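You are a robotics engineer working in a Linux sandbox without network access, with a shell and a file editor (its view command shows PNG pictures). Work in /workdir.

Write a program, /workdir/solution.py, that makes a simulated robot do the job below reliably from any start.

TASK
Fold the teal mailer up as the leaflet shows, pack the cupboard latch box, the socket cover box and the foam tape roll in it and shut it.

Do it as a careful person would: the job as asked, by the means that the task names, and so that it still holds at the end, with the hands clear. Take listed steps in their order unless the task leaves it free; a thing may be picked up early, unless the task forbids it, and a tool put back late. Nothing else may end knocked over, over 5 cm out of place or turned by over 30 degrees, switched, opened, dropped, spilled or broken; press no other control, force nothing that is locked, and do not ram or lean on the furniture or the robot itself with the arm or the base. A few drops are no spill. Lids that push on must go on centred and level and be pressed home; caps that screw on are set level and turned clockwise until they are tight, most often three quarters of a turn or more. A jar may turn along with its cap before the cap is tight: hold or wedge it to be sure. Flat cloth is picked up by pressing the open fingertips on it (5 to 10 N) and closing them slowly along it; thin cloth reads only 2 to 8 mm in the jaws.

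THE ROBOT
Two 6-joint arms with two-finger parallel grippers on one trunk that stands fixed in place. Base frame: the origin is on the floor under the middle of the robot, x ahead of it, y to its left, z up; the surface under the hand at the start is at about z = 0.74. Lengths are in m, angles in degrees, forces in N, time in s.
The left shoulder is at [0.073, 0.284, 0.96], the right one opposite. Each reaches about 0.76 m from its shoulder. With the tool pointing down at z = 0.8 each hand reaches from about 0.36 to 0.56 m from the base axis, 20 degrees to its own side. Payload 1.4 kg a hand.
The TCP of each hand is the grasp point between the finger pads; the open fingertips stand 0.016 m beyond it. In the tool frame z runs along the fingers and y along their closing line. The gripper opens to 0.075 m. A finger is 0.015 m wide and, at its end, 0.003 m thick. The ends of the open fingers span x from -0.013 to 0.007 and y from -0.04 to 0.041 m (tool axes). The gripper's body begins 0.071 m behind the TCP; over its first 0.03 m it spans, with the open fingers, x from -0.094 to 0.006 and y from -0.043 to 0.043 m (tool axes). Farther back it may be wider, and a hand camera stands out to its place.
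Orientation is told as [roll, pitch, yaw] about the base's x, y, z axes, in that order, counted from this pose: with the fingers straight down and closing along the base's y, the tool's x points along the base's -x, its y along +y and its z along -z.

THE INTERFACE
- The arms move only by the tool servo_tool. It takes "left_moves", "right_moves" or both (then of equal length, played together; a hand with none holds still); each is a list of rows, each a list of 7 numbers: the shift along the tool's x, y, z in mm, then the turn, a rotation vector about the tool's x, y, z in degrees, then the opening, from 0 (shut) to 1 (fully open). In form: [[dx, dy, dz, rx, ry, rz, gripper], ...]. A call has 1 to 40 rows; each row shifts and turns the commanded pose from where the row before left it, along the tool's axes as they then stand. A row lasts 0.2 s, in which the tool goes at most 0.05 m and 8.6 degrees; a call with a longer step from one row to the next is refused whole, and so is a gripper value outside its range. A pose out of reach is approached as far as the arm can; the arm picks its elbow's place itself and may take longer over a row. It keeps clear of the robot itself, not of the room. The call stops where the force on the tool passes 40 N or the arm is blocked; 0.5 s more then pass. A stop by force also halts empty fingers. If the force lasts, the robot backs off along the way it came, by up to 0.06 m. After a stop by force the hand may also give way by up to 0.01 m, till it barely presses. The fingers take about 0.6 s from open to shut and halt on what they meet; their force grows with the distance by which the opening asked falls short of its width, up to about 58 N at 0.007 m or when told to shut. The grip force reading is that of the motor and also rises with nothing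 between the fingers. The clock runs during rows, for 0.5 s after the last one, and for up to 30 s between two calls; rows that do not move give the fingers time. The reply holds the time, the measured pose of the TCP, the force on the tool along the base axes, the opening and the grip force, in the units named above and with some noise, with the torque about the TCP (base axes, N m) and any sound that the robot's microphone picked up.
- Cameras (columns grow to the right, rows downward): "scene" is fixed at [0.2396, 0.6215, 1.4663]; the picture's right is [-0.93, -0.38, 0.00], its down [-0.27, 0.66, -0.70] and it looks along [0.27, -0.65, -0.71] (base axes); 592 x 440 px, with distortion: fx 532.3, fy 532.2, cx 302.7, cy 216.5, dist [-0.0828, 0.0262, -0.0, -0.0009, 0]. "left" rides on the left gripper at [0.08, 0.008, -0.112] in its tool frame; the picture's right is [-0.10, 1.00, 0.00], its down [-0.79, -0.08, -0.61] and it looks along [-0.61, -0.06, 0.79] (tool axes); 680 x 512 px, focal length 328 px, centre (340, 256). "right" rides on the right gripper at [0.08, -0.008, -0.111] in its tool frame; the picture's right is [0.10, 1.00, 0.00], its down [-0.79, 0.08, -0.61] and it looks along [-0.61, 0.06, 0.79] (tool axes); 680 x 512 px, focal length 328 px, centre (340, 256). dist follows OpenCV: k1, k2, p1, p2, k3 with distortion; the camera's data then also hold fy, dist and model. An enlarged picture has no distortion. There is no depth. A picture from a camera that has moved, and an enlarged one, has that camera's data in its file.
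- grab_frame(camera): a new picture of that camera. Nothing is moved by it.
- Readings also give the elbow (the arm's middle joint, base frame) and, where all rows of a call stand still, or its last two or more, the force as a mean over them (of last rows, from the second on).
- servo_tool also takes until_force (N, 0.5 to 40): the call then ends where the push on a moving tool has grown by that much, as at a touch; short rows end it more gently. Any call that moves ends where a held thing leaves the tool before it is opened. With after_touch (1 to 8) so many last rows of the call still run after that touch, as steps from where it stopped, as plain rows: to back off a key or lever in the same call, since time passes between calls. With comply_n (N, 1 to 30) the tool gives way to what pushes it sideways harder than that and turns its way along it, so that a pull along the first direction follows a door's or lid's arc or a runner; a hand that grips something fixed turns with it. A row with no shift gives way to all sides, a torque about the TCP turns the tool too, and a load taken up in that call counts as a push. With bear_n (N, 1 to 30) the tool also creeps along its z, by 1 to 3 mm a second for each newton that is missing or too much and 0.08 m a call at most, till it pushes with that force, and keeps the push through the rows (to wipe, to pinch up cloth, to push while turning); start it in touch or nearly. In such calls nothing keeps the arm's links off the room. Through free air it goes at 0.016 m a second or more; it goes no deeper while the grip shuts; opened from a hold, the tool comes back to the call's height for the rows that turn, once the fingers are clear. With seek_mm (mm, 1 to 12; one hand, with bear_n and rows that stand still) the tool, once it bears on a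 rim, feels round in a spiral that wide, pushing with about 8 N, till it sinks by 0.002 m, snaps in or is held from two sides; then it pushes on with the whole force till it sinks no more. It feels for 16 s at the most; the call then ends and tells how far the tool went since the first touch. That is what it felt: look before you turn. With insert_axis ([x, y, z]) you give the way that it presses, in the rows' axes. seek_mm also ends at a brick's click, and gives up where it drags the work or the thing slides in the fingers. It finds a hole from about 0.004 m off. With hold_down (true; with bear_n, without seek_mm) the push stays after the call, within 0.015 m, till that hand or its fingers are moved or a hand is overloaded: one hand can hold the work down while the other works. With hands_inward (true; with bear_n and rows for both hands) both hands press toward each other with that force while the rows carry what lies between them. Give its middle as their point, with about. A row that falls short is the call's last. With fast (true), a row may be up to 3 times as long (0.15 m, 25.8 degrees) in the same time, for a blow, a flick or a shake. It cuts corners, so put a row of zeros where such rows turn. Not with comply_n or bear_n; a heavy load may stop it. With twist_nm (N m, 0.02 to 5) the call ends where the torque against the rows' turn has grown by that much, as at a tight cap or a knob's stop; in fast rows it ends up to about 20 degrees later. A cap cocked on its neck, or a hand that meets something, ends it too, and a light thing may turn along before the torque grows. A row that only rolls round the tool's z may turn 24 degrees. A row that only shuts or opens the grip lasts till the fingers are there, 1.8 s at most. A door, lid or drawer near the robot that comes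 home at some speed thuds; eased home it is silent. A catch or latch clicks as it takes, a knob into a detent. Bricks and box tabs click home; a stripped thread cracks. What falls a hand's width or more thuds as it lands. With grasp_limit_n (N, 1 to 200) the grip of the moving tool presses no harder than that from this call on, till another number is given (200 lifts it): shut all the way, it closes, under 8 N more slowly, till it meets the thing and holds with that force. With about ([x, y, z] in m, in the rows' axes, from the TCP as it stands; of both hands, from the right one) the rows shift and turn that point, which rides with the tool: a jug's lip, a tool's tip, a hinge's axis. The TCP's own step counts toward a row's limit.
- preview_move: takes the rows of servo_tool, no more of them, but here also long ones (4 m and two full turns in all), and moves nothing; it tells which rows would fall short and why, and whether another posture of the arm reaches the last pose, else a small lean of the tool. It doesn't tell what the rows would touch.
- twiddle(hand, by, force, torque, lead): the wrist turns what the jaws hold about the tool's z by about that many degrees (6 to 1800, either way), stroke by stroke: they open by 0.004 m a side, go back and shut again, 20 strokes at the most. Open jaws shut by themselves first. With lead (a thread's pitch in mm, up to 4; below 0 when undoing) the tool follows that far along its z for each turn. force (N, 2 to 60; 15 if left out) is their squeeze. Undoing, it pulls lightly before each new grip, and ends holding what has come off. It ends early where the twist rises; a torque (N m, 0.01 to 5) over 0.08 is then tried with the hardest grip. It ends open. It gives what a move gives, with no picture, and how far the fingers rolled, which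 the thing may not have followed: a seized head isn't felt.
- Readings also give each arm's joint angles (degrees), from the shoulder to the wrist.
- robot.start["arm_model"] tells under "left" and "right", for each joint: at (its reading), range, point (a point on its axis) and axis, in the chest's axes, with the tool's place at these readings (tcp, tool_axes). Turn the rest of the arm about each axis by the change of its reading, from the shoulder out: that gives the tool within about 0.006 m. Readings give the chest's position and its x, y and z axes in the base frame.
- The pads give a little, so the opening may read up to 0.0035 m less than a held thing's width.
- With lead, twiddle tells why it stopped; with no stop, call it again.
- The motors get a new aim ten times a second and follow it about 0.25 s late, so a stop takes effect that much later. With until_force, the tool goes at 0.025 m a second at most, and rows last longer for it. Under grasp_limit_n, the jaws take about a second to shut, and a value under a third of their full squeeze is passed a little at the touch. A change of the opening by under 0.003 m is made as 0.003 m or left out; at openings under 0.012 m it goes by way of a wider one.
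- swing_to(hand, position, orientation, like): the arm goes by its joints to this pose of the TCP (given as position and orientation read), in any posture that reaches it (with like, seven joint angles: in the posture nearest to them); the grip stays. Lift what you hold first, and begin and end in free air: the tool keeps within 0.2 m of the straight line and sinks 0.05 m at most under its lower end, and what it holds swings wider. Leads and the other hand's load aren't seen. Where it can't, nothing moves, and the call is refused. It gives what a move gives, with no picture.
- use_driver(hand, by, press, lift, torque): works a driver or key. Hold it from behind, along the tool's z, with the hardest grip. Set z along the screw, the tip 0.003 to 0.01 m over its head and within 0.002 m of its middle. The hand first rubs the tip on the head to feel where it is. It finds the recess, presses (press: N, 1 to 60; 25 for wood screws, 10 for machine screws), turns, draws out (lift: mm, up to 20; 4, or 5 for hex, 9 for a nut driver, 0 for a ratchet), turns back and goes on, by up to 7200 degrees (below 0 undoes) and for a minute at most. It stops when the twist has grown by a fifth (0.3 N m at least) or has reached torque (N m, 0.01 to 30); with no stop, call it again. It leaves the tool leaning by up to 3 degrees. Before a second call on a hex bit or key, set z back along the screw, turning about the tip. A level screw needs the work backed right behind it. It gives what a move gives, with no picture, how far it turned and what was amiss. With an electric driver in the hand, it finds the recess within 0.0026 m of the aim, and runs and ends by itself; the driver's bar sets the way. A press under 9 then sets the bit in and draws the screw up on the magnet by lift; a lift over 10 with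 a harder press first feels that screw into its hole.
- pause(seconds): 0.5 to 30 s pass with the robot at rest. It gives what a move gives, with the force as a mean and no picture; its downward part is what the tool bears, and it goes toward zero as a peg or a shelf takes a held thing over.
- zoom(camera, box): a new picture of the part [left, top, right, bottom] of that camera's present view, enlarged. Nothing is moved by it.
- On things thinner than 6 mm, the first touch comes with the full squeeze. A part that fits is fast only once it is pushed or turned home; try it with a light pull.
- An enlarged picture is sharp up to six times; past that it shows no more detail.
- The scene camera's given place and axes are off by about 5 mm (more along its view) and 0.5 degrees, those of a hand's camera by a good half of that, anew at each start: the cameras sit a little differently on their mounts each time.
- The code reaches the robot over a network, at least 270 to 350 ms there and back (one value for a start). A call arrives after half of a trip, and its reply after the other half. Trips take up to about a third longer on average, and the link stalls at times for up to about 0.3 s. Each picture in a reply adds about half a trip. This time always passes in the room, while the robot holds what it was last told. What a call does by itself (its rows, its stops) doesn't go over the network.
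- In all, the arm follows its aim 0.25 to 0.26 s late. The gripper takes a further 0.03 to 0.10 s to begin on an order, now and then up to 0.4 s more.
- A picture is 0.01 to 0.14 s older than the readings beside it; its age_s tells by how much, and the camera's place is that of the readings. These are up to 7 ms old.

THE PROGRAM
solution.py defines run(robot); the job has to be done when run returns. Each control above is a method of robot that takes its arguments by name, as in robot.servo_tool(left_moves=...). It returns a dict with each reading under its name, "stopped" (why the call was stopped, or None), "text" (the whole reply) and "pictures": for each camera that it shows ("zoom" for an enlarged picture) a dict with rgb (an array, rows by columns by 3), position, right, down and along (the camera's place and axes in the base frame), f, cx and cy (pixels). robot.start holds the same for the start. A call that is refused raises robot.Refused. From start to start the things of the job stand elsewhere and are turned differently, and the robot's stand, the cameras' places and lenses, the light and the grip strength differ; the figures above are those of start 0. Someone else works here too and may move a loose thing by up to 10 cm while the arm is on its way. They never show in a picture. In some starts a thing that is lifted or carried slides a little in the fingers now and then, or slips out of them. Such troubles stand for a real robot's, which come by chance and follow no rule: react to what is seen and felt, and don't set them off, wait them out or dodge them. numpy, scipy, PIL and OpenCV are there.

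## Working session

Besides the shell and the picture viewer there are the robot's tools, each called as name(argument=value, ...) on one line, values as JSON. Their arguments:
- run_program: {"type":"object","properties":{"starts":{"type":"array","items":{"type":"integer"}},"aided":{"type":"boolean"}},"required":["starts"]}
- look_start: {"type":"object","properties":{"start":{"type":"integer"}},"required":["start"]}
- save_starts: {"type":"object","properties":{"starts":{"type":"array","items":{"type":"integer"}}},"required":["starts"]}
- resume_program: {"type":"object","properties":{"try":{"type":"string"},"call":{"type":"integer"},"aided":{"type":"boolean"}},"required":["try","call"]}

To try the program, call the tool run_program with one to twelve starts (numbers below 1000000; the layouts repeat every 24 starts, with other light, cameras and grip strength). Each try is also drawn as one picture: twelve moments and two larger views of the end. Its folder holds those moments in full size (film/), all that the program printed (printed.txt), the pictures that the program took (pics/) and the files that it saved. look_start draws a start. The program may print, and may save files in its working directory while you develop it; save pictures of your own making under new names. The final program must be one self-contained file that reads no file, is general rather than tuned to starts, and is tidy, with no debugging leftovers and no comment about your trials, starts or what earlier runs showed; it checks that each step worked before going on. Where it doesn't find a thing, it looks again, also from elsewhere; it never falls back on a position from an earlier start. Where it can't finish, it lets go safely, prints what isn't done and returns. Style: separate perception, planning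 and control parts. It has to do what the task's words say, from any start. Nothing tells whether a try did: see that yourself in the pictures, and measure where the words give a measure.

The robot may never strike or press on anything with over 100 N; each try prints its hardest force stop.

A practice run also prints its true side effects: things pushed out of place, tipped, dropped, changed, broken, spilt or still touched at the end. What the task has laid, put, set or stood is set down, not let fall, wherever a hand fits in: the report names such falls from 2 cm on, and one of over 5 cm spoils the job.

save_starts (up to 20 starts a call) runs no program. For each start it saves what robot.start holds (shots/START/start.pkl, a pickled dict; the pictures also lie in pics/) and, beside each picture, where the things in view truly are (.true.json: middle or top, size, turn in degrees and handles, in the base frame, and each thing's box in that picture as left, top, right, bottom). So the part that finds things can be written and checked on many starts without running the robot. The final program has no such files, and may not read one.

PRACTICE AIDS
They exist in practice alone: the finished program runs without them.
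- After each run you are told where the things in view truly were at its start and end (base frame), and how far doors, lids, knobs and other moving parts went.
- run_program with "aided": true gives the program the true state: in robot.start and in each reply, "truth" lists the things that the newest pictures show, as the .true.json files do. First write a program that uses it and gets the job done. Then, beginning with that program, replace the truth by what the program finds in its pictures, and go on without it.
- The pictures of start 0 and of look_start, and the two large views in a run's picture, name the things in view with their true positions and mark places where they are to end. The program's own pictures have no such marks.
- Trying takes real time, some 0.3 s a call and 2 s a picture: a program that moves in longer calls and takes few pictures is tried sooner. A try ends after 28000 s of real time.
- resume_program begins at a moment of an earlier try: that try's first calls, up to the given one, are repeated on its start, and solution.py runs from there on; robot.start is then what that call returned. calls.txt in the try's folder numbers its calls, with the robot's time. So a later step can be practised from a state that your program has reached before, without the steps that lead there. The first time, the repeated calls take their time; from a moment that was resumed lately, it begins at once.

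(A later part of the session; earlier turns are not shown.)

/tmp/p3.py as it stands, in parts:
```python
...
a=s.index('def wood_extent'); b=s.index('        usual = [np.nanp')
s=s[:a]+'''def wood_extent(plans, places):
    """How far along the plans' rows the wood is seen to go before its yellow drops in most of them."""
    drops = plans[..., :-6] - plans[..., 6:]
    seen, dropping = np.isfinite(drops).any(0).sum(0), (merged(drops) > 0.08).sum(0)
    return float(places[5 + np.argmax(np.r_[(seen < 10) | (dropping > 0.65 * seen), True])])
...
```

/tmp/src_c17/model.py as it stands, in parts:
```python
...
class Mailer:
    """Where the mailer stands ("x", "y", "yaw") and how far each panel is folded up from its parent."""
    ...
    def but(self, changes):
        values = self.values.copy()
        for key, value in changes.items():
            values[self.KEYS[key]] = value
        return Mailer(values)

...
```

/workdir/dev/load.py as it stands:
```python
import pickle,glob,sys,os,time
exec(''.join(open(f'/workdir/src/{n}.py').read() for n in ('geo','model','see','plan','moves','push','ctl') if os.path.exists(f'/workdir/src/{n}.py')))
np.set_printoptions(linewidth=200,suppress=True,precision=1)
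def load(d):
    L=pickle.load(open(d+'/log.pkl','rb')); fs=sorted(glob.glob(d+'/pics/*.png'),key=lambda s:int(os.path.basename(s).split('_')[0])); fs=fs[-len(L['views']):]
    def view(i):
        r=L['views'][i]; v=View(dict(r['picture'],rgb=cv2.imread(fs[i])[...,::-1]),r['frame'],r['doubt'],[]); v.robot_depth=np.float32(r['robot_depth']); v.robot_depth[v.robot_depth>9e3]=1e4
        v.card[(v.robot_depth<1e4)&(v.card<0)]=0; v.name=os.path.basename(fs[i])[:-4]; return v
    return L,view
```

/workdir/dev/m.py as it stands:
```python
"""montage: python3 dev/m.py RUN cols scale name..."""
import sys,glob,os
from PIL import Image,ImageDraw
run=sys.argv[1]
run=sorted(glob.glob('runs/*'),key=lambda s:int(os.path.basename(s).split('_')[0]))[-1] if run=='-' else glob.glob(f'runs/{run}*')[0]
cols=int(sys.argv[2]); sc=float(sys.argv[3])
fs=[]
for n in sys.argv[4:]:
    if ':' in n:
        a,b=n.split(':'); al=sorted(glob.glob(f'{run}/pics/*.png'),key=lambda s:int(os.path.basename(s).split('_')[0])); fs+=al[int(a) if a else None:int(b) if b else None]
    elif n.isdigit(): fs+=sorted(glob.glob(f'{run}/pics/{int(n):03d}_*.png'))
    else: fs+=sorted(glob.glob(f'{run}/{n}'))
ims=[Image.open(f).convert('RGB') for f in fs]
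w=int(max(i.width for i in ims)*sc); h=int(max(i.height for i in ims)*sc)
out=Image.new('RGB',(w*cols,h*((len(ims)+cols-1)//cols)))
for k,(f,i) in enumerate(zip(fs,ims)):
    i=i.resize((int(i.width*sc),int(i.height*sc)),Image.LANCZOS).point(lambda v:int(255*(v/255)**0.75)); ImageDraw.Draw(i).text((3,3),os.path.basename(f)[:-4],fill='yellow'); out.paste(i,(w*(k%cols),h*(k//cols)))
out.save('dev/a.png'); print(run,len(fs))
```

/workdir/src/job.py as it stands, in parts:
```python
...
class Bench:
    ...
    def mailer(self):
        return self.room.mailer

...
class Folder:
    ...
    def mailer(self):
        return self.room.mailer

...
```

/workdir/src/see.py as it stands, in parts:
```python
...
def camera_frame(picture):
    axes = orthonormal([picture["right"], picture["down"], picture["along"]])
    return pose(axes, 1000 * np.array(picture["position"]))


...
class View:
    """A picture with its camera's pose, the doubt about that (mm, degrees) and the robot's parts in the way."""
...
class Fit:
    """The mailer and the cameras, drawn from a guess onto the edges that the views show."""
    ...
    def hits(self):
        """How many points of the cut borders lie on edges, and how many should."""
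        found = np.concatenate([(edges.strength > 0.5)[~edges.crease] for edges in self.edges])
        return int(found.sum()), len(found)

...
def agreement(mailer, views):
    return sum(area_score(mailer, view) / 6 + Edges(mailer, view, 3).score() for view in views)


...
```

View /workdir/dev/a.png

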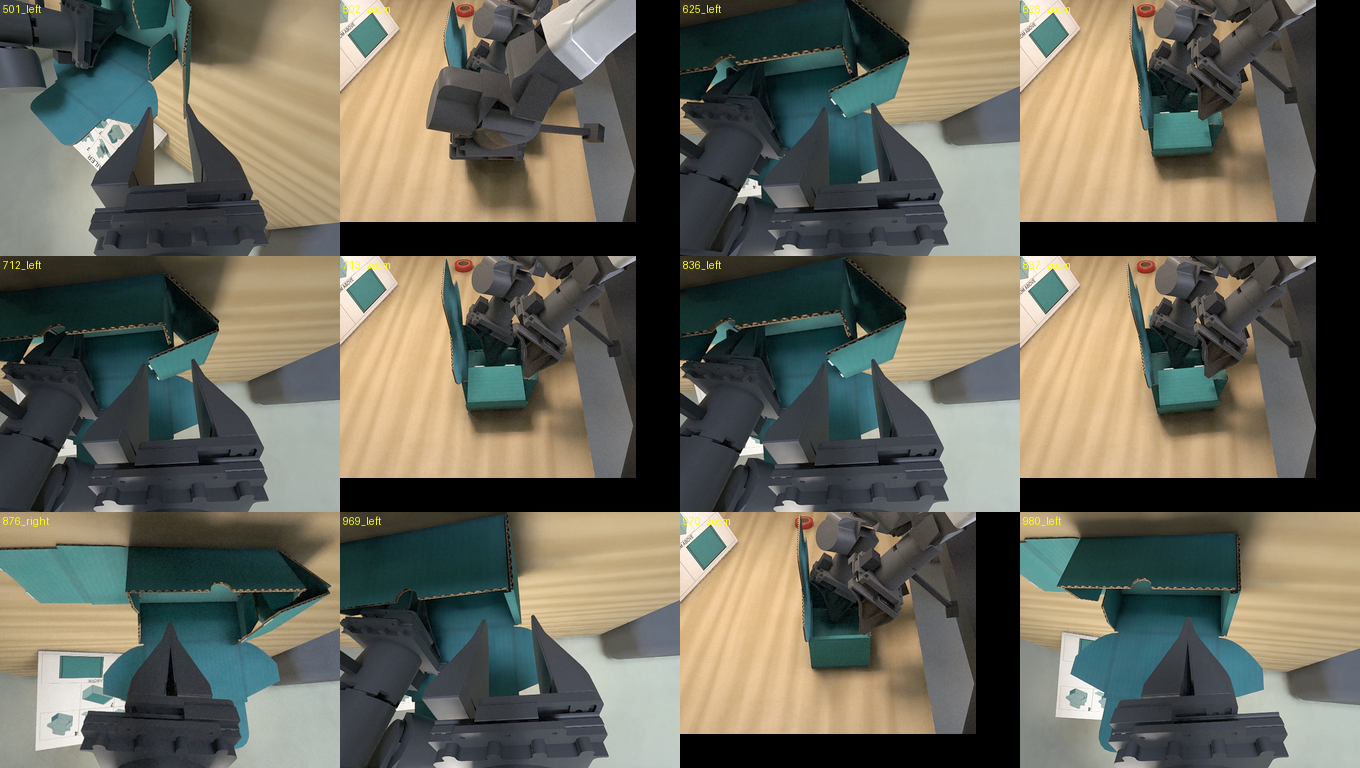

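```bash
cd /workdir; sed -n '/^def straighten/,/^def lift_strip/p;/^def raise_strip/,/^def packing_path/p;/^def wall_pinches/,/^def /p' src/moves.py; sed -n '1,110p' src/model.py
```

```text
def wall_pinches(mailer):
    """Tool poses on the front wall, for either hand."""
    spots = {sign: on_panel(mailer, "front", (-96, -28 * sign, CARD / 2))[0] for sign in (1, -1)}
    return [fingertip(spot, lean(90 * sign, 0, 90 - mailer["front"])) for sign, spot in spots.items()]


def fold_ear(mailer, wall, top):
def straighten(mailer, wall):
    """A nudge from behind, under the lid's wing, stands the front or back wall upright: way in, nudge, way out."""
    sign, yaw, tilt, height = (-1, 15, 60, 48) if wall == "front" else (1, 10, 74, 41)
    clear = 24 + (56 if wall == "front" else 80) * np.tan(np.radians(min(38, 90 - mailer[wall])))

    def at(off, y, lift=0.0, push=0.0):
        rotation = turn("z", np.interp(off, (20, 50), (yaw, yaw if wall == "back" else 0))) @ lean(0, -tilt)
        tool = fingertip((sign * (HALF_X + off), y, height + lift), rotation)
        return Waypoint(tool, (-sign * push * 48 / height, 0, 0), 0)

    return ([at(clear + 5, 150, 15), at(clear, 80)],
            [at(22, 80, push=1), at(7.5, 80, push=4)],
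            [at(32, 80), at(37, 150, 15)])


def on_strip(outer, rolled, radius, height):
    top = min(0.7 * rolled, 88)
    folds = {"left outer": outer, "left top": top, "left inner": rolled - top}
    return on_panel(FLAT.but(folds), "left inner", (0, 173.2 + radius, height))


def swing_strip(slope):
    """The jaws take the edge, at a slope over the hinge, and swing the strip up taut: way in, swing, way out."""
    def at(angle, opening, radius=134, pull=0.0):
        cos, sin = cos_sin(angle)
        rotation = turn("x", -min(62, 90 - angle)) @ lean(0, 0, 18)
        tool = fingertip((-12, HALF_Y + radius * cos, radius * sin), rotation, opening / 2)
        return Waypoint(tool, (0, pull * cos, pull * sin), opening)

    under, taken = max(3, slope - 8), max(26, slope + 2)
    return ([at(under + 7, 45, 180), at(under - 0.5, 45, 165), at(under, 45), at((under + taken) / 2, 45),
             at(taken, 12)],
            [at(angle, 0, pull=np.interp(angle, (40, 80), (5, 1.5))) for angle in np.linspace(taken + 2, 86, 8)],
            [at(angle, 0) for angle in (70, 55)] + [at(50, 30), at(48, 30, 185)])


def raise_strip(outer):
def raise_strip(outer):
    """From under the slanting strip until the outer wall stands; the jaws open on the way."""
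    """From under the slanting strip until the outer wall stands; the jaws open on the way."""
    def at(angle, radius=13, force=2.0):
    def at(angle, radius=13, force=2.0):
        tilt, opening = np.interp(angle, (40, 60, 88), (60, 55, 45)), np.interp(angle, (50, 88), (0, 60))
        tilt, opening = np.interp(angle, (40, 60, 88), (60, 55, 45)), np.interp(angle, (50, 88), (0, 60))
        point, normal = on_strip(angle, 0, radius, -3)
        point, normal = on_strip(angle, 0, radius, -3)
        tool = fingertip(point, turn("x", -tilt) @ lean(0, 0, angle / 6), -opening / 2)
        tool = fingertip(point, turn("x", -tilt) @ lean(0, 0, angle / 6), -opening / 2)
        return Waypoint(tool, force * normal, opening)
        return Waypoint(tool, force * normal, opening)


    first = min(outer - 16, 40)
    first = min(outer - 16, 40)
    rising = [at(angle) for angle in (30, 40, 50, 60, 70, 80, 88) if angle > first]
    rising = [at(angle) for angle in (30, 40, 50, 60, 70, 80, 88) if angle > first]
    return [at(first, 100, 0), at(first, force=0), *rising]
    return [at(first, 100, 0), at(first, force=0), *rising]




def rolling(rolled, loose):
def rolling(rolled, loose):
    """The inner finger has rolled the strip so far over and down; the outer one comes to lie on the outer wall.
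    """The inner finger has rolled the strip so far over and down; the outer one comes to lie on the outer wall.


    The finger begins close to the creases, so that the first of them is the first to give way.
    The finger begins close to the creases, so that the first of them is the first to give way.
    """
    """
    tilt = np.interp(rolled, (0, 40, 90, 120, 150, 175), (45, 42, 32, 18, 8, 0))
    tilt = np.interp(rolled, (0, 40, 90, 120, 150, 175), (45, 42, 32, 18, 8, 0))
    radius = np.interp(rolled, (0, 40, 60, 100, 150), (13, 16, 25, 44, 52))
    radius = np.interp(rolled, (0, 40, 60, 100, 150), (13, 16, 25, 44, 52))
    point, normal = on_strip(91, rolled, radius, -1)
    point, normal = on_strip(91, rolled, radius, -1)
    point[0] = np.interp(rolled, (100, 160), (0, 26))
    point[0] = np.interp(rolled, (100, 160), (0, 26))
    outside = HALF_Y + CARD / 2 + min(loose, np.interp(rolled, (40, 70, 100, 130, 170, 180), (40, 20, 5, 2, 0, -1.4)))
    outside = HALF_Y + CARD / 2 + min(loose, np.interp(rolled, (40, 70, 100, 130, 170, 180), (40, 20, 5, 2, 0, -1.4)))
    opening = min(OPEN, (outside - point[1]) / cos_sin(tilt)[0])
    opening = min(OPEN, (outside - point[1]) / cos_sin(tilt)[0])
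    rotation = turn("x", -tilt) @ lean(0, 0, np.interp(rolled, (0, 90, 160), (15, 33, 42)))
    rotation = turn("x", -tilt) @ lean(0, 0, np.interp(rolled, (0, 90, 160), (15, 33, 42)))
    push = 130 / (radius + 7) * normal * (0, rolled < 100, 1)
    push = 130 / (radius + 7) * normal * (0, rolled < 100, 1)
    return Waypoint(fingertip(point, rotation, -opening / 2), push, opening)
    return Waypoint(fingertip(point, rotation, -opening / 2), push, opening)




def roll_strip(rolled):
def roll_strip(rolled):
    """A strip that has been rolled before has soft creases, and the outer finger has to keep its wall upright.
    """A strip that has been rolled before has soft creases, and the outer finger has to keep its wall upright.


    If that wall leaned outward, the inner one would come to lie on the ears and drag them in under itself.
    If that wall leaned outward, the inner one would come to lie on the ears and drag them in under itself.
    """
    """
    angles = (0, 20, 40, 55, *range(70, 181, 10))
    angles = (0, 20, 40, 55, *range(70, 181, 10))
    if rolled < ROLLED_BEFORE:
    if rolled < ROLLED_BEFORE:
        return [rolling(angle, 40) for angle in angles]
        return [rolling(angle, 40) for angle in angles]
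    points = {angle: rolling(angle, 0) for angle in angles if angle >= np.clip(rolled - 25, 55, 90)}
    points = {angle: rolling(angle, 0) for angle in angles if angle >= np.clip(rolled - 25, 55, 90)}
    met = min(rolled, 115)
    met = min(rolled, 115)
    return [point._replace(push=(0, np.interp(angle, (140, 170), (-3, 0)), point.push[2] * (angle > met)))
    return [point._replace(push=(0, np.interp(angle, (140, 170), (-3, 0)), point.push[2] * (angle > met)))
            for angle, point in points.items()]
            for angle, point in points.items()]




def straddle_strip(outer):
def straddle_strip(outer):
    """The open fingers go astride a strip that has sprung back, or may yet do so, and stand its outer wall up."""
    """The open fingers go astride a strip that has sprung back, or may yet do so, and stand its outer wall up."""
    def at(angle, force):
    def at(angle, force):
        point, normal = on_panel(FLAT.but({"left outer": angle}), "left outer", (0, HALF_Y + 62, 0))
        point, normal = on_panel(FLAT.but({"left outer": angle}), "left outer", (0, HALF_Y + 62, 0))
        rotation = turn("x", -np.interp(angle, (50, 91), (66, 52))) @ lean(0, 0, np.interp(angle, (50, 91), (12, 22)))
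        rotation = turn("x", -np.interp(angle, (50, 91), (66, 52))) @ lean(0, 0, np.interp(angle, (50, 91), (12, 22)))
        return Waypoint(fingertip(point, rotation, OPEN / 2), force * normal, OPEN)
        return Waypoint(fingertip(point, rotation, OPEN / 2), force * normal, OPEN)


    least = min(outer, 52)
    least = min(outer, 52)
    first = at(least - 10, 0)
    first = at(least - 10, 0)
    return [first._replace(tool=backed(first.tool, 70)), first] + [at(angle, 2) for angle in np.linspace(least, 91, 5)]
    return [first._replace(tool=backed(first.tool, 70)), first] + [at(angle, 2) for angle in np.linspace(least, 91, 5)]




def press_strip(opening, force=0.0, above=0.0):
def press_strip(opening, force=0.0, above=0.0):
    """The jaws guide the rolled wall while the edge of the palm bears on its top."""
    """The jaws guide the rolled wall while the edge of the palm bears on its top."""
    rotation = lean(0, 0, 42)
    rotation = lean(0, 0, 42)
    tool = pose(rotation, (-36, HALF_Y + CARD / 2 - opening / 2, WALL + CARD + above) - rotation @ PALM_EDGE)
    tool = pose(rotation, (-36, HALF_Y + CARD / 2 - opening / 2, WALL + CARD + above) - rotation @ PALM_EDGE)
    return Waypoint(tool, (0, 0, -force), opening, PALM_EDGE)
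    return Waypoint(tool, (0, 0, -force), opening, PALM_EDGE)




def packing_path(level):
def packing_path(level):
    """A thing held squarely goes in from the side, clear of the lid, and down onto a level: way in, lowering."""
    def at(x, y, z):
        return Waypoint(fingertip((x, y, z + GRASP_HEIGHT), lean(-90, 0, 3)))

    return ([at(-25, 150, 105), at(-15, 0, 95), at(2, 0, 85)],
            [at(2, 0, level + 10), at(2, 0, level), at(2, 0, level)._replace(push=(0, 0, -2))])


OVER_TRAY = Waypoint(fingertip((-8, 20, 95), lean(-90, 0, 3)))


def lid_frame(mailer, angle=None):
    """Takes points of the lid as it stands upright on the upright back wall to where they are."""
    mailer = mailer if angle is None else mailer.but({"lid": angle})
    return mailer.local[PANEL["lid"]] @ inverse(FLAT.but({"back": 90}).local[PANEL["lid"]])


FLAP_HINGE = np.array([HALF_X, 0, CARD / 2 + WALL + LID])


def lid_pinch(mailer):
    return lid_frame(mailer) @ fingertip((HALF_X, 62, 148), lean(90, -52))


def flap_pinch(mailer):
    flap = lid_frame(mailer) @ about(FLAP_HINGE, "y", -mailer["flap"])
    return flap @ fingertip(FLAP_HINGE + (0, 58, 42), lean(90, -55))


def behind_flap(mailer, angle, off=0.0):
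    """The shut fingers behind the tuck flap, with a push of 1 N."""
    frame, (cos, sin) = lid_frame(mailer), cos_sin(angle)
    off += CARD / 2 + 14 * np.tan(np.radians(max(0, 30 - angle)))
    point = apply(frame, FLAP_HINGE + (off * cos - 52 * sin, 25, 52 * cos + off * sin))
    tool = fingertip(point, lean(0, 0, 35), 0, np.interp(angle, (60, 130), (6, 3)))
    return Waypoint(tool, frame[:3, :3] @ (-cos, 0, -sin), 0)


def fold_wing(mailer, top):
    """One finger sweeps the wing round; the other then closes on the lid's back: way in, fold, way out."""
    frame = lid_frame(mailer)

    def at(angle, force=0.0, off=0.0):
        cos, sin = cos_sin(angle)
        off += CARD / 2 + 18 * np.tan(np.radians(max(0, 20 - angle)))
        x = HALF_X - 46 * sin + off * cos + np.interp(angle, (70, 110), (3, 0))
        opening = min(OPEN, HALF_X + 2 - x) if angle > 90 else OPEN
        tool = frame @ fingertip((x, 82.2 + 46 * cos + off * sin, 130), lean(90, -52), opening / 2, 4)
        return Waypoint(tool, frame[:3, :3] @ (-force * cos, -force * sin, 0), opening)

    angles = (*range(0, 151, 15), 160, top)
    return ([moved_by(at(0, off=15), (0, 50, 20)), at(0, off=15)],
            [at(angle, np.interp(angle, (0, 15, 100, 140), (0, 2.5, 2.5, 0))) for angle in angles],
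            [at(angle) for angle in (145, 130, 110, 90, 75)] + [moved_by(at(75), (0, 60, 25))])


def astride_lid(mailer, lid, flap, force, opening=None):
    """One finger bends the flap inward with that force; the other lies on the lid's back if no opening is given."""
    frame, (cos, sin) = lid_frame(mailer, lid), cos_sin(flap)
    pitch = np.interp(lid, (5, 35, 60), (3, 8, 26))
    rotation = lean(-90, -np.interp(lid + mailer["back"], (85, 100, 128), (42, 24, 5)), pitch)
    point = apply(frame, FLAP_HINGE + (CARD / 2 * cos - 47 * sin, -10, 47 * cos + CARD / 2 * sin))
    push = frame[:3, :3] @ (-force * cos, 0, -force * sin)
    if opening is None:
        back, normal = apply(frame, FLAP_HINGE + (CARD / 2, 0, 0)), frame[:3, 0]
        opening = (back - point) @ normal / (rotation[:, 1] @ normal) + 2
        push = push - normal * np.interp(lid, (10, 30), (0.5, 1.5))
    across = -opening / 2 - np.interp(flap + lid - pitch, (80, 110), (3, 0))
    return Waypoint(fingertip(point, rotation, across, 5), push, opening)


def open_lid(mailer, goal):
    """The shut fingers reach under the flap from the side and bend the lid back: way in, bend, way out."""
    def at(lid, y, off, force=0.0):
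        frame = lid_frame(mailer, lid) @ about(FLAP_HINGE, "y", -mailer["flap"])
        rotation = turn("z", np.interp(lid, (0, 30), (15, 0))) @ lean(0, -np.interp(lid, (10, 50), (50, 70)))
        return Waypoint(fingertip(apply(frame, FLAP_HINGE + (-off, y, 22)), rotation), force * frame[:3, 0], 0)

    now, after = mailer["lid"], min(mailer["lid"], 30)
    return ([moved_by(at(now, 150, 22), (0, 0, 25)), at(now, 95, 22), at(now, 62, 22)],
            [at(lid, 62, 5, 1.5) for lid in np.linspace(now, goal, 6)],
            [at(lid, 62, 18) for lid in np.linspace(goal, after, 3)]
            + [at(after, 95, 22), moved_by(at(after, 150, 22), (0, 0, 25))])


def on_lid(mailer, lid, radius):
    """The rear finger on the lid's back, with a push of 1 N."""
    frame = lid_frame(mailer, lid)
    rotation = lean(-90, -5, np.interp(lid, (62, 66, 76, 90), (26, 15, 2, -4)))
    point = apply(frame, (HALF_X + CARD / 2, -10, CARD / 2 + WALL + radius))
    return Waypoint(fingertip(point, rotation, 32.5, 5), -frame[:3, 0], 65)

# ======================================================================= the mailer
# Its frame: origin on the table under the middle of the base, X toward the lid, Y to the left.

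CARD = 3.0
HALF_X = 54.0       # hinges of the front and back walls
HALF_Y = 93.3       # hinges of the outer side walls
WALL = 73.0         # height of the walls
LID = 104.6
LID_END = 298.0     # free edge of the tuck flap on the flat blank
STRIP_END = 244.0   # free edge of an inner wall on the flat blank
SIDES = {"left": 1, "right": -1}


def mirrored(half):
    return half + [(x, -y) for x, y in half[::-1]]


def cut_panels():
    """name: (parent, a point on the hinge, direction away from it, outline) on the flat blank."""
    notch = [(-126.5 + 11 * np.sin(a), 11 * np.cos(a)) for a in np.radians([60, 30, 0])]
    panels = {
        "base": (None, (0, 0), (1, 0), mirrored([(-54, 90.3), (-53, 93.3), (53, 93.3), (54, 90.3)])),
        "front": ("base", (-54, 0), (-1, 0), [(-115.5, 0)] + mirrored(notch + [(-126.5, 90.3), (-54, 90.3)])),
        "back": ("base", (54, 0), (1, 0), mirrored([(54, 90.3), (127, 90.3)])),
        "lid": ("back", (127, 0), (1, 0), mirrored([(127, 82.2), (231.6, 82.2)])),
        "flap": ("lid", (231.6, 0), (1, 0),
                 mirrored([(231.6, 77.5), (276, 77.5), (284.4, 75.8), (291.5, 71), (296.3, 64), (298, 55.5)])),
    }
    ear = [(57.3, 90), (57.3, 136.8), (61.3, 140.8), (109.3, 140.8), (123.3, 116.5), (124.7, 90)]
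    wing = [(129.3, 82.2), (132.7, 97), (140.7, 113.8), (155, 129.5), (174, 145.8), (202.7, 145.8), (224.7, 82.2)]
    for side, sign in SIDES.items():
        for name, parent, hinge, outline in (
            ("front ear", "front", 90, [(-x, y) for x, y in ear]),
            ("back ear", "back", 90, ear),
            ("outer", "base", 93.3, [(-54, 93.3), (-55.5, 97), (-55.5, 166.3), (55.5, 166.3), (55.5, 97), (54, 93.3)]),
            ("top", f"{side} outer", 166.3, [(-51.3, 166.3), (-51.3, 173.2), (51.3, 173.2), (51.3, 166.3)]),
            ("inner", f"{side} top", 173.2, [(-51.3, 173.2), (-48.3, 243.8), (48.3, 243.8), (51.3, 173.2)]),
            ("wing", "lid", 82.2, wing),
        ):
            panels[f"{side} {name}"] = (parent, (0, sign * hinge), (0, sign), [(x, sign * y) for x, y in outline])
    return panels


PANELS = cut_panels()
PANEL = {name: index for index, name in enumerate(PANELS)}
PARENTS = [PANEL.get(panel[0]) for panel in PANELS.values()]
HINGE_POINTS = np.array([(*panel[1], CARD / 2) for panel in PANELS.values()])
HINGE_AXES = np.array([(panel[2][1], -panel[2][0], 0.0) for panel in PANELS.values()])
BOUNDS = np.array([[(*np.min(panel[3], 0), 0), (*np.max(panel[3], 0), CARD)] for panel in PANELS.values()])


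def carrying_hinges():
    """For each panel, the panels whose hinges carry it."""
    carried = np.eye(len(PANELS), dtype=bool)
    for index, parent in enumerate(PARENTS[1:], 1):
        carried[index] |= carried[parent]
    return carried


def panel_chart():
    """Picture of the flat blank at 1 mm a pixel, holding each panel's index and -1 beside it."""
    chart = np.full((900, 900), -1, np.int16)
    for index, panel in enumerate(PANELS.values()):
        cv2.fillPoly(chart, [np.int32(np.round(8 * (np.array(panel[3]) + 450)))], index, shift=3)
    return chart


HINGES = generators(HINGE_POINTS, HINGE_AXES)
CARRIED_BY = carrying_hinges()
CHART = panel_chart()


def chart_at(chart, x, y):
    return chart[np.clip(y + 450.5, 0, 899).astype(int), np.clip(x + 450.5, 0, 899).astype(int)]


class Mailer:
    """Where the mailer stands ("x", "y", "yaw") and how far each panel is folded up from its parent."""

    KEYS = {key: index for index, key in enumerate(["x", "y", "yaw", *list(PANELS)[1:]])}

    def __init__(self, values):
        self.values = np.pad(np.array(values, float), (0, len(self.KEYS) - len(values)))
        self.place = on_table(*self.values[:3])
        self.local = turned(HINGES, np.r_[0, self.values[3:]])
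        for index, parent in enumerate(PARENTS[1:], 1):
            self.local[index] = self.local[parent] @ self.local[index]
        self.frames = self.place @ self.local

    def __getitem__(self, key):
        return self.values[self.KEYS[key]]

    def but(self, changes):
        values = self.values.copy()
        for key, value in changes.items():
            values[self.KEYS[key]] = value
        return Mailer(values)

    def at(self, place):
        return self.but({"x": place[0, 3], "y": place[1, 3], "yaw": heading(place)})

    def in_panels(self, points):
        """Points of the base frame as seen from each panel, in the coordinates of the flat blank."""
        return (points - self.frames[:, None, :3, 3]) @ self.frames[:, :3, :3]

    def distance(self, points):
        local = self.in_panels(points)
        outside = np.maximum(np.maximum(BOUNDS[:, :1] - local, local - BOUNDS[:, 1:]), 0)
        return np.sqrt((outside ** 2).sum(-1).min())
```

```bash
cd /workdir; python3 dev/m.py 085_start171 4 0.5 425 433 437 446 450 459 471 477 485 489 845 855 859 869 836 876; cat runs/085_start171/pics/626_zoom.json
```

```text
runs/085_start171 16
{"position": [0.3801, 0.7475, 1.4027], "right": [-1.0, -0.0066, 0.0], "down": [-0.0041, 0.6254, -0.7803], "along": [0.0051, -0.7803, -0.6254], "f": 941.2, "cx": 338.9, "cy": 202.5, "age_s": 0.027}
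```

View /workdir/dev/a.png

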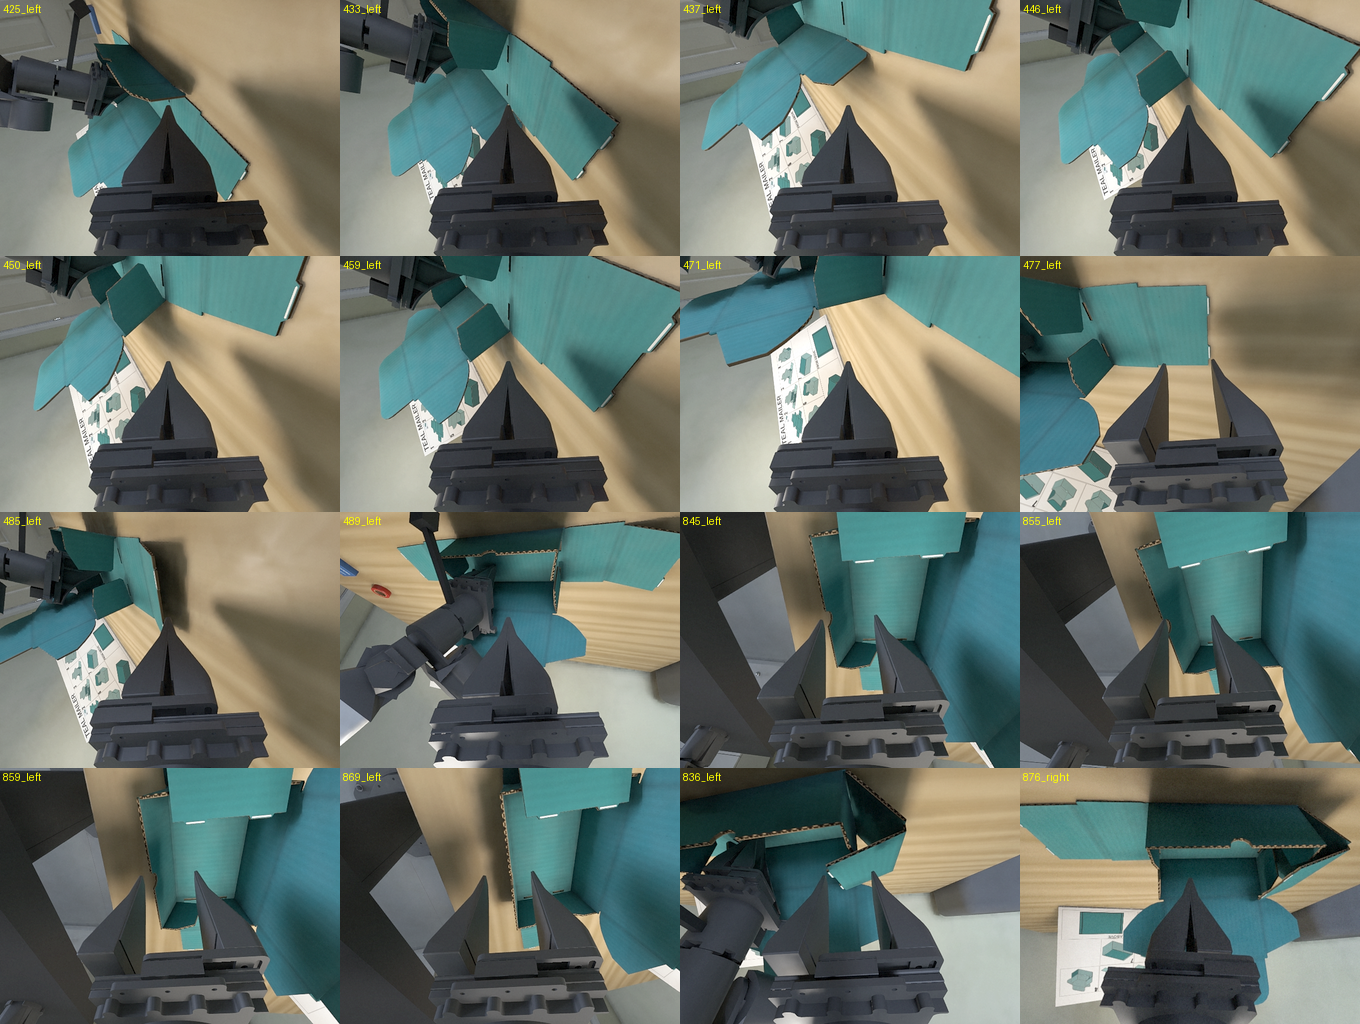

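```bash
cd /workdir; cat > dev/t11.py <<'EOF'
exec(open('/workdir/dev/load.py').read())
import json
def pic(run,n):
    f=glob.glob(f'runs/{run}/pics/{n:03d}_*.png')[0]; p=json.load(open(f[:-4]+'.json')); p['rgb']=cv2.imread(f)[...,::-1]
    return View(p,camera_frame(p),(4,0.5) if 'zoom' in f else (6,3),[])
def draw(fit,name):
    ims=[]
    for v,e in zip(fit.views,fit.edges):
        im=np.uint8(255*(v.colour/255)**0.7)[...,::-1].copy()
        for p,s in zip(e.pixels,e.strength): cv2.circle(im,tuple(np.int32(p)),1,(0,255,0) if s>0.5 else (0,0,255),-1)
        ims.append(cv2.copyMakeBorder(im,0,512-im.shape[0],0,680-im.shape[1],0))
    return np.hstack(ims)
base=Mailer([395,0,0]).but({'front':75,'back':85,'lid':10,'left front ear':95,'left back ear':95,'right front ear':95,'right back ear':95,'left outer':52,'left top':48,'left inner':62})
doubt=np.array([15,15,6]+[10]*(len(base.values)-3),float); rows=[]
for ns in [(625,626),(712,713),(836,837),(845,846),(869,870),(876,)]:
    vs=[pic('085_start171',n) for n in ns]; best=None
    for dx in (-25,0,25):
      for dy in (-25,0,25):
        for yaw in (-6,0,6):
            g=base.but({'x':395+dx,'y':dy,'yaw':yaw}); f=Fit(vs,g,doubt,reaches=(24,16,10,6,4,3,3)); a=agreement(f.mailer,f.views)
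            if best is None or a>best[0]: best=(a,f)
    f=best[1]; print(ns,f.hits(),{k:round(f.mailer[k]) for k in ('x','y','yaw','front','back','lid','left front ear','left back ear','left outer','left top','left inner')})
    if len(ns)==2: rows.append(draw(f,''))
cv2.imwrite('dev/a.png',cv2.resize(np.vstack(rows[::2]),None,fx=0.8,fy=0.8,interpolation=cv2.INTER_AREA))
EOF
time python3 dev/t11.py; grep -h "look#.*front=\|look#.*back=\|== \(8\|9\|10\|11\) " runs/082_start1{44,45,46}/log.txt | cut -c1-150 | head -70
```

```text
(625, 626) (194, 447) {'x': 404, 'y': 2, 'yaw': 5, 'front': 84, 'back': 84, 'lid': 2, 'left front ear': 95, 'left back ear': 94, 'left outer': 51, 'left top': 48, 'left inner': 62}
(712, 713) (232, 496) {'x': 404, 'y': -3, 'yaw': 4, 'front': 70, 'back': 83, 'lid': 2, 'left front ear': 93, 'left back ear': 95, 'left outer': 52, 'left top': 48, 'left inner': 62}
(836, 837) (195, 481) {'x': 397, 'y': -5, 'yaw': 7, 'front': 71, 'back': 82, 'lid': 9, 'left front ear': 95, 'left back ear': 95, 'left outer': 52, 'left top': 48, 'left inner': 62}
(845, 846) (311, 436) {'x': 397, 'y': 2, 'yaw': 8, 'front': 69, 'back': 82, 'lid': 4, 'left front ear': 92, 'left back ear': 94, 'left outer': 51, 'left top': 48, 'left inner': 62}
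(869, 870) (427, 525) {'x': 400, 'y': 6, 'yaw': 0, 'front': 79, 'back': 80, 'lid': -1, 'left front ear': 96, 'left back ear': 93, 'left outer': 51, 'left top': 48, 'left inner': 62}
(876,) (272, 341) {'x': 412, 'y': 1, 'yaw': -1, 'front': 80, 'back': 80, 'lid': 0, 'left front ear': 93, 'left back ear': 89, 'left outer': 52, 'left top': 48, 'left inner': 62}
266 look#7 n189 r2 0.2s [418. -29.  84.] front=6
292 look#8 n202 r2 0.1s [418. -27.  84.] front=74
343 look#13 n239 l2 0.4s [402. -32.  92.] back=-0 lid=8
386 look#14 n258 l3 2.6s [406. -30.  92.] back=62 lid=-1 flap=-1
424 look#15 n277 l3 0.8s [407. -43.  92.] back=85 front=77 ERR LBE=5
448 look#16 n289 r3 0.6s [406. -28.  92.] back=85 front=86
503 == 8 fold the four ears in
538 look#23 n344 r2 0.5s [405.  -4.   1.] RFE=96 front=76
564 look#25 n356 r2 0.7s [405.  -5.   1.] RBE=93 back=65
608 look#28 n379 l2 0.7s [403.  -0.   1.] LFE=100 front=69
634 look#30 n391 l2 0.6s [404.   0.   1.] LBE=96 back=66
636 == 9 roll the left side wall
650 look#31 n404 l2 0.1s [404.  -0.   1.] back=86
662 look#32 n414 l2 0.2s [403.  -0.   1.] front=87
963 == 10 roll the right side wall
1004 look#45 n625 r2 0.4s [411.  -1.  -0.] RBE=103 back=88
1097 == 11 pack the things
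323 look#8 n228 l2 0.1s [ 399.   29. -101.] front=7
350 look#9 n241 l2 0.1s [ 398.   29. -101.] front=75
413 look#14 n281 r3 2.0s [402.  28. -94.] back=-0 lid=7
461 look#15 n300 r3 1.6s [404.  27. -94.] back=62 lid=-1 flap=-1
500 look#16 n319 r3 0.6s [405.  38. -95.] back=84 front=77 ERR RBE=5
524 look#17 n331 l3 0.5s [402.  24. -94.] back=84 front=87 ERR RBE=5 RFE=10 LFE=10
582 == 8 fold the four ears in
618 look#24 n386 r2 0.6s [410.  -0.  -0.] RFE=97 front=76
644 look#26 n398 r2 0.7s [410.  -1.  -0.] RBE=93 back=64
690 look#29 n421 l2 0.6s [411.   5.  -0.] LFE=98 front=74
716 look#31 n433 l2 0.6s [411.   4.  -0.] LBE=101 back=65
719 == 9 roll the left side wall
733 look#32 n446 l2 0.2s [411.   4.   0.] back=84
746 look#33 n456 l2 0.2s [411.   4.  -0.] front=88
852 == 10 roll the right side wall
972 == 11 pack the things
245 look#5 n173 r2 0.1s [428.  -9.  92.] front=5
271 look#6 n186 r2 0.2s [427.  -9.  92.] front=76
331 look#11 n227 l3 1.9s [404. -30.  93.] back=0 lid=6
370 look#12 n243 l2 0.7s [405. -30.  93.] back=62 lid=-1 flap=-1
403 look#13 n260 l3 0.5s [405. -36.  94.] back=86 front=77 ERR LBE=7 RBE=8 y=5
426 look#14 n272 r3 0.7s [403. -18.  92.] back=86 front=88 ERR LFE=10 RBE=8 RFE=10
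484 == 8 fold the four ears in
519 look#21 n329 r2 0.4s [403.  -4.   0.] RFE=98 front=76
544 look#23 n341 r2 0.5s [403.  -3.   0.] RBE=95 back=66
588 look#26 n364 l2 0.7s [404.  -1.   0.] LFE=99 front=73
613 look#28 n376 l2 0.3s [405.  -1.   0.] LBE=97 back=66
616 == 9 roll the left side wall
629 look#29 n389 l2 0.2s [405.  -1.   1.] back=86
642 look#30 n399 l2 0.2s [405.  -1.   1.] front=88
744 == 10 roll the right side wall
866 == 11 pack the things
real	0m6.355s
user	0m7.021s
sys	0m0.088s
```

View /workdir/dev/a.png

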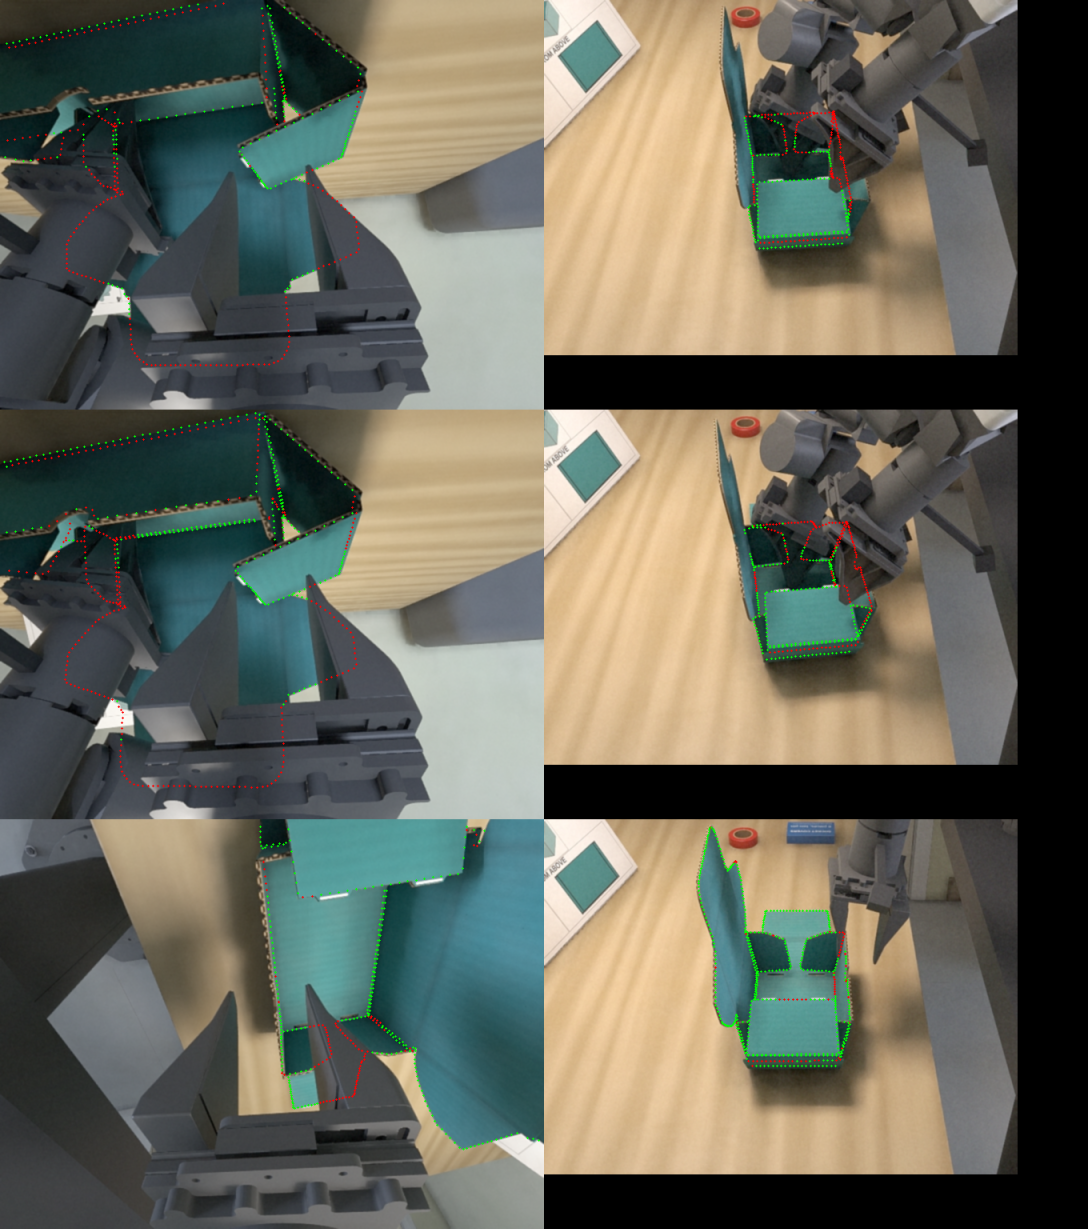

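```bash
cd /workdir; cat > dev/t12.py <<'EOF'
exec(open('/workdir/dev/t11.py').read().split('base=Mailer')[0])
base=Mailer([405,0,0]).but({'front':75,'back':80,'lid':2,'left front ear':97,'left back ear':95,'right front ear':97,'right back ear':95})
doubt=np.array([15,15,6]+[10]*(len(base.values)-3),float); rows=[]
for ns,ch in [((409,410),{'left front ear':0,'left back ear':0}),((417,),{'left front ear':0,'left back ear':0}),((433,434),{'left back ear':0}),((459,460),{'back':66}),((471,472),{}),((477,),{}),((485,486),{'left inner':15}),((489,),{'left inner':15}),((501,502),{'left outer':38})]:
    vs=[pic('085_start171',n) for n in ns]; res=[]
    for fr in (62,68,74,80,86):
      best=None
      for dx,dy in ((0,0),(12,0),(-12,0),(0,12),(0,-12)):
            g=base.but({'x':405+dx,'y':dy,'front':fr,**ch}); f=Fit(vs,g,doubt,reaches=(24,16,10,6,4,3,3)); a=agreement(f.mailer,f.views)
            if best is None or a>best[0]: best=(a,f)
      res.append(best)
    f=max(res,key=lambda b:b[0])[1]; print(ns,[(round(a),round(f.mailer['front'])) for a,f in res],f.hits(),{k:round(f.mailer[k]) for k in ('x','y','yaw','front','back','left front ear','left back ear')})
EOF
time python3 dev/t12.py
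cat > dev/t13.py <<'EOF'
import pickle,glob,numpy as np
exec(open('/workdir/dev/load.py').read())
for f in sorted(glob.glob('runs/07[056]*/log.pkl')+glob.glob('runs/082*/log.pkl')):
    L=pickle.load(open(f,'rb')); o=[]
    for r in L['looks']:
        if r['step'] in (8,9) and any(k in r['spans'] for k in ('left front ear','left back ear','left outer')) or r['step']==9 and ('front' in r['spans'] or 'back' in r['spans']):
            m=Mailer(r['estimate']); tag=''.join(w[0] for w in list(r['spans'])[0].split())
            o.append(f"{tag}:{m['front']:.0f}/{r['truth'].get('front',np.nan):.0f}")
    print(f.split('/')[1],' '.join(o))
EOF
python3 dev/t13.py
```

```text
(409, 410) [(25055, 76), (25150, 76), (25098, 76), (25068, 76), (25045, 76)] (552, 704) {'x': 414, 'y': 10, 'yaw': 0, 'front': 76, 'back': 65, 'left front ear': -9, 'left back ear': 2}
(417,) [(16291, 62), (16779, 77), (16768, 77), (16792, 77), (16811, 77)] (293, 368) {'x': 416, 'y': 1, 'yaw': -1, 'front': 77, 'back': 66, 'left front ear': -8, 'left back ear': -11}
(433, 434) [(16784, 73), (16746, 73), (16772, 73), (16772, 73), (17109, 97)] (494, 747) {'x': 409, 'y': 8, 'yaw': 0, 'front': 97, 'back': 65, 'left front ear': 109, 'left back ear': -11}
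(459, 460) [(21865, 69), (21930, 71), (21969, 72), (21989, 86), (22011, 87)] (454, 659) {'x': 407, 'y': 10, 'yaw': 0, 'front': 87, 'back': 62, 'left front ear': 96, 'left back ear': 97}
(471, 472) [(15935, 72), (15965, 72), (15949, 72), (15912, 73), (16007, 72)] (305, 481) {'x': 406, 'y': 3, 'yaw': 1, 'front': 72, 'back': 85, 'left front ear': 100, 'left back ear': 95}
(477,) [(15390, 71), (15378, 71), (15376, 72), (15365, 72), (15327, 73)] (177, 181) {'x': 404, 'y': 1, 'yaw': 1, 'front': 71, 'back': 85, 'left front ear': 98, 'left back ear': 97}
(485, 486) [(5587, 71), (5553, 71), (5592, 71), (5431, 72), (5461, 72)] (356, 595) {'x': 407, 'y': 3, 'yaw': 1, 'front': 71, 'back': 84, 'left front ear': 98, 'left back ear': 96}
(489,) [(10934, 73), (10919, 73), (10936, 73), (10914, 73), (10911, 73)] (243, 408) {'x': 405, 'y': -1, 'yaw': 1, 'front': 73, 'back': 83, 'left front ear': 97, 'left back ear': 97}
(501, 502) [(4117, 71), (4104, 71), (4229, 72), (4332, 91), (4339, 73)] (254, 591) {'x': 407, 'y': 0, 'yaw': 0, 'front': 73, 'back': 85, 'left front ear': 100, 'left back ear': 97}
070_start25 lfe:71/71 lbe:70/71 b:70/71 f:85/85 lo:85/85 lo:86/85
070_start26 lfe:73/73 lbe:73/73 b:73/73 f:86/86 lo:86/86 b:86/86 lo:86/86
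070_start28 
070_start30 lfe:70/69 lbe:70/69 lbe:70/69 b:70/69 f:87/86 lo:87/86 lo:87/86
070_start33 lfe:71/71 lbe:71/71 b:71/71 f:85/85 lo:84/85 b:84/85 lo:85/85
070_start34 lfe:71/71 lbe:71/71 b:70/71 f:87/87 lo:87/87 b:87/86 lo:87/86
070_start36 lfe:73/73 lbe:73/73 b:73/73 f:86/86 lo:85/86 lo:85/86
070_start38 lfe:71/71 lbe:71/71 b:73/71 f:86/86 lo:87/86 lo:87/86
070_start41 lfe:70/70 lbe:70/70 b:69/70 f:86/86 lo:86/86 b:86/86 lo:86/86
070_start42 lfe:71/71 lbe:71/71 b:71/71 f:86/86 lo:85/85 lo:86/85
070_start44 
070_start46 lfe:70/70 lbe:70/70 b:69/70 f:85/85 lo:84/85 b:83/84 lo:85/84
075_start52 
075_start56 
075_start57 
075_start60 
075_start62 
075_start65 
076_start26 lfe:75/75 lbe:76/75 b:76/75 f:89/89 lo:89/89 lo:89/89
076_start72 lfe:70/70 lbe:70/70 b:72/70 f:87/88 lo:89/88 lo:88/88
076_start75 lfe:70/70 lbe:69/70 b:70/70 f:87/87 lo:87/87 lo:87/87
076_start76 lfe:71/72 lbe:71/72 b:71/72 f:87/87 lo:87/87 lo:88/87
076_start79 lfe:74/74 lbe:74/74 b:74/74 f:87/86 lo:86/86 lo:87/86
076_start83 lfe:74/74 lbe:74/74 b:73/74 f:89/88 lo:88/88 lo:89/88
076_start86 lfe:77/76 lbe:76/76 b:75/76 f:89/88 lo:88/88 lo:89/88
076_start87 lfe:73/73 lbe:72/73 b:72/73 f:88/88 lo:87/88 lo:88/88
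076_start89 lfe:73/73 lbe:73/73 b:72/73 f:88/88 lo:87/88 lo:88/88
076_start91 lfe:73/73 lbe:73/73 b:72/73 f:87/87 lo:88/87 lo:87/87
076_start92 lfe:79/71 lbe:76/71 b:76/71 f:89/88 lo:89/88 lo:89/88
076_start95 lfe:72/72 lbe:72/72 b:72/72 f:89/88 lo:88/88 lo:88/88
082_start132 lfe:72/72 lbe:72/72 b:72/72 f:88/88 lo:88/88 lo:88/88
082_start133 lfe:72/72 lbe:72/72 b:72/72 f:88/88 lo:87/88 lo:89/88
082_start144 lfe:70/69 lbe:69/69 b:70/69 f:87/87 lo:86/87 lo:87/87 lo:87/86 lo:84/84 lo:83/nan
082_start145 lfe:74/74 lbe:74/74 b:74/74 f:87/88 lo:87/88 lo:88/88 lo:88/86
082_start146 lfe:73/73 lbe:73/73 b:73/73 f:88/88 lo:88/88 lo:89/88 lo:89/88
082_start147 lfe:71/70 lbe:71/70 b:72/71 f:87/87 lo:89/87 lbe:88/87 b:88/87 lo:87/87 lo:87/87
082_start148 lfe:70/71 lbe:70/71 b:71/71 f:87/87 lo:87/87 lo:88/87 lo:87/87 lo:88/nan
082_start149 lfe:74/73 lbe:74/73 b:75/73 f:88/88 lo:88/88 lo:88/88 lo:89/88
082_start150 lfe:71/71 lbe:71/71 b:71/71 f:88/88 lo:89/88 lo:89/nan lo:89/88 lo:88/88
082_start151 lfe:76/75 lbe:75/75 b:74/75 f:89/88 lo:89/88 lo:89/88 lo:88/87
082_start152 lfe:73/73 lbe:73/73 b:72/73 f:88/89 lo:88/89 lo:89/89 lo:89/89
082_start153 lfe:71/70 lbe:70/70 b:70/70 f:88/88 lo:87/88 lo:88/88 lo:88/88
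real	0m7.300s
user	0m8.518s
sys	0m0.064s
```

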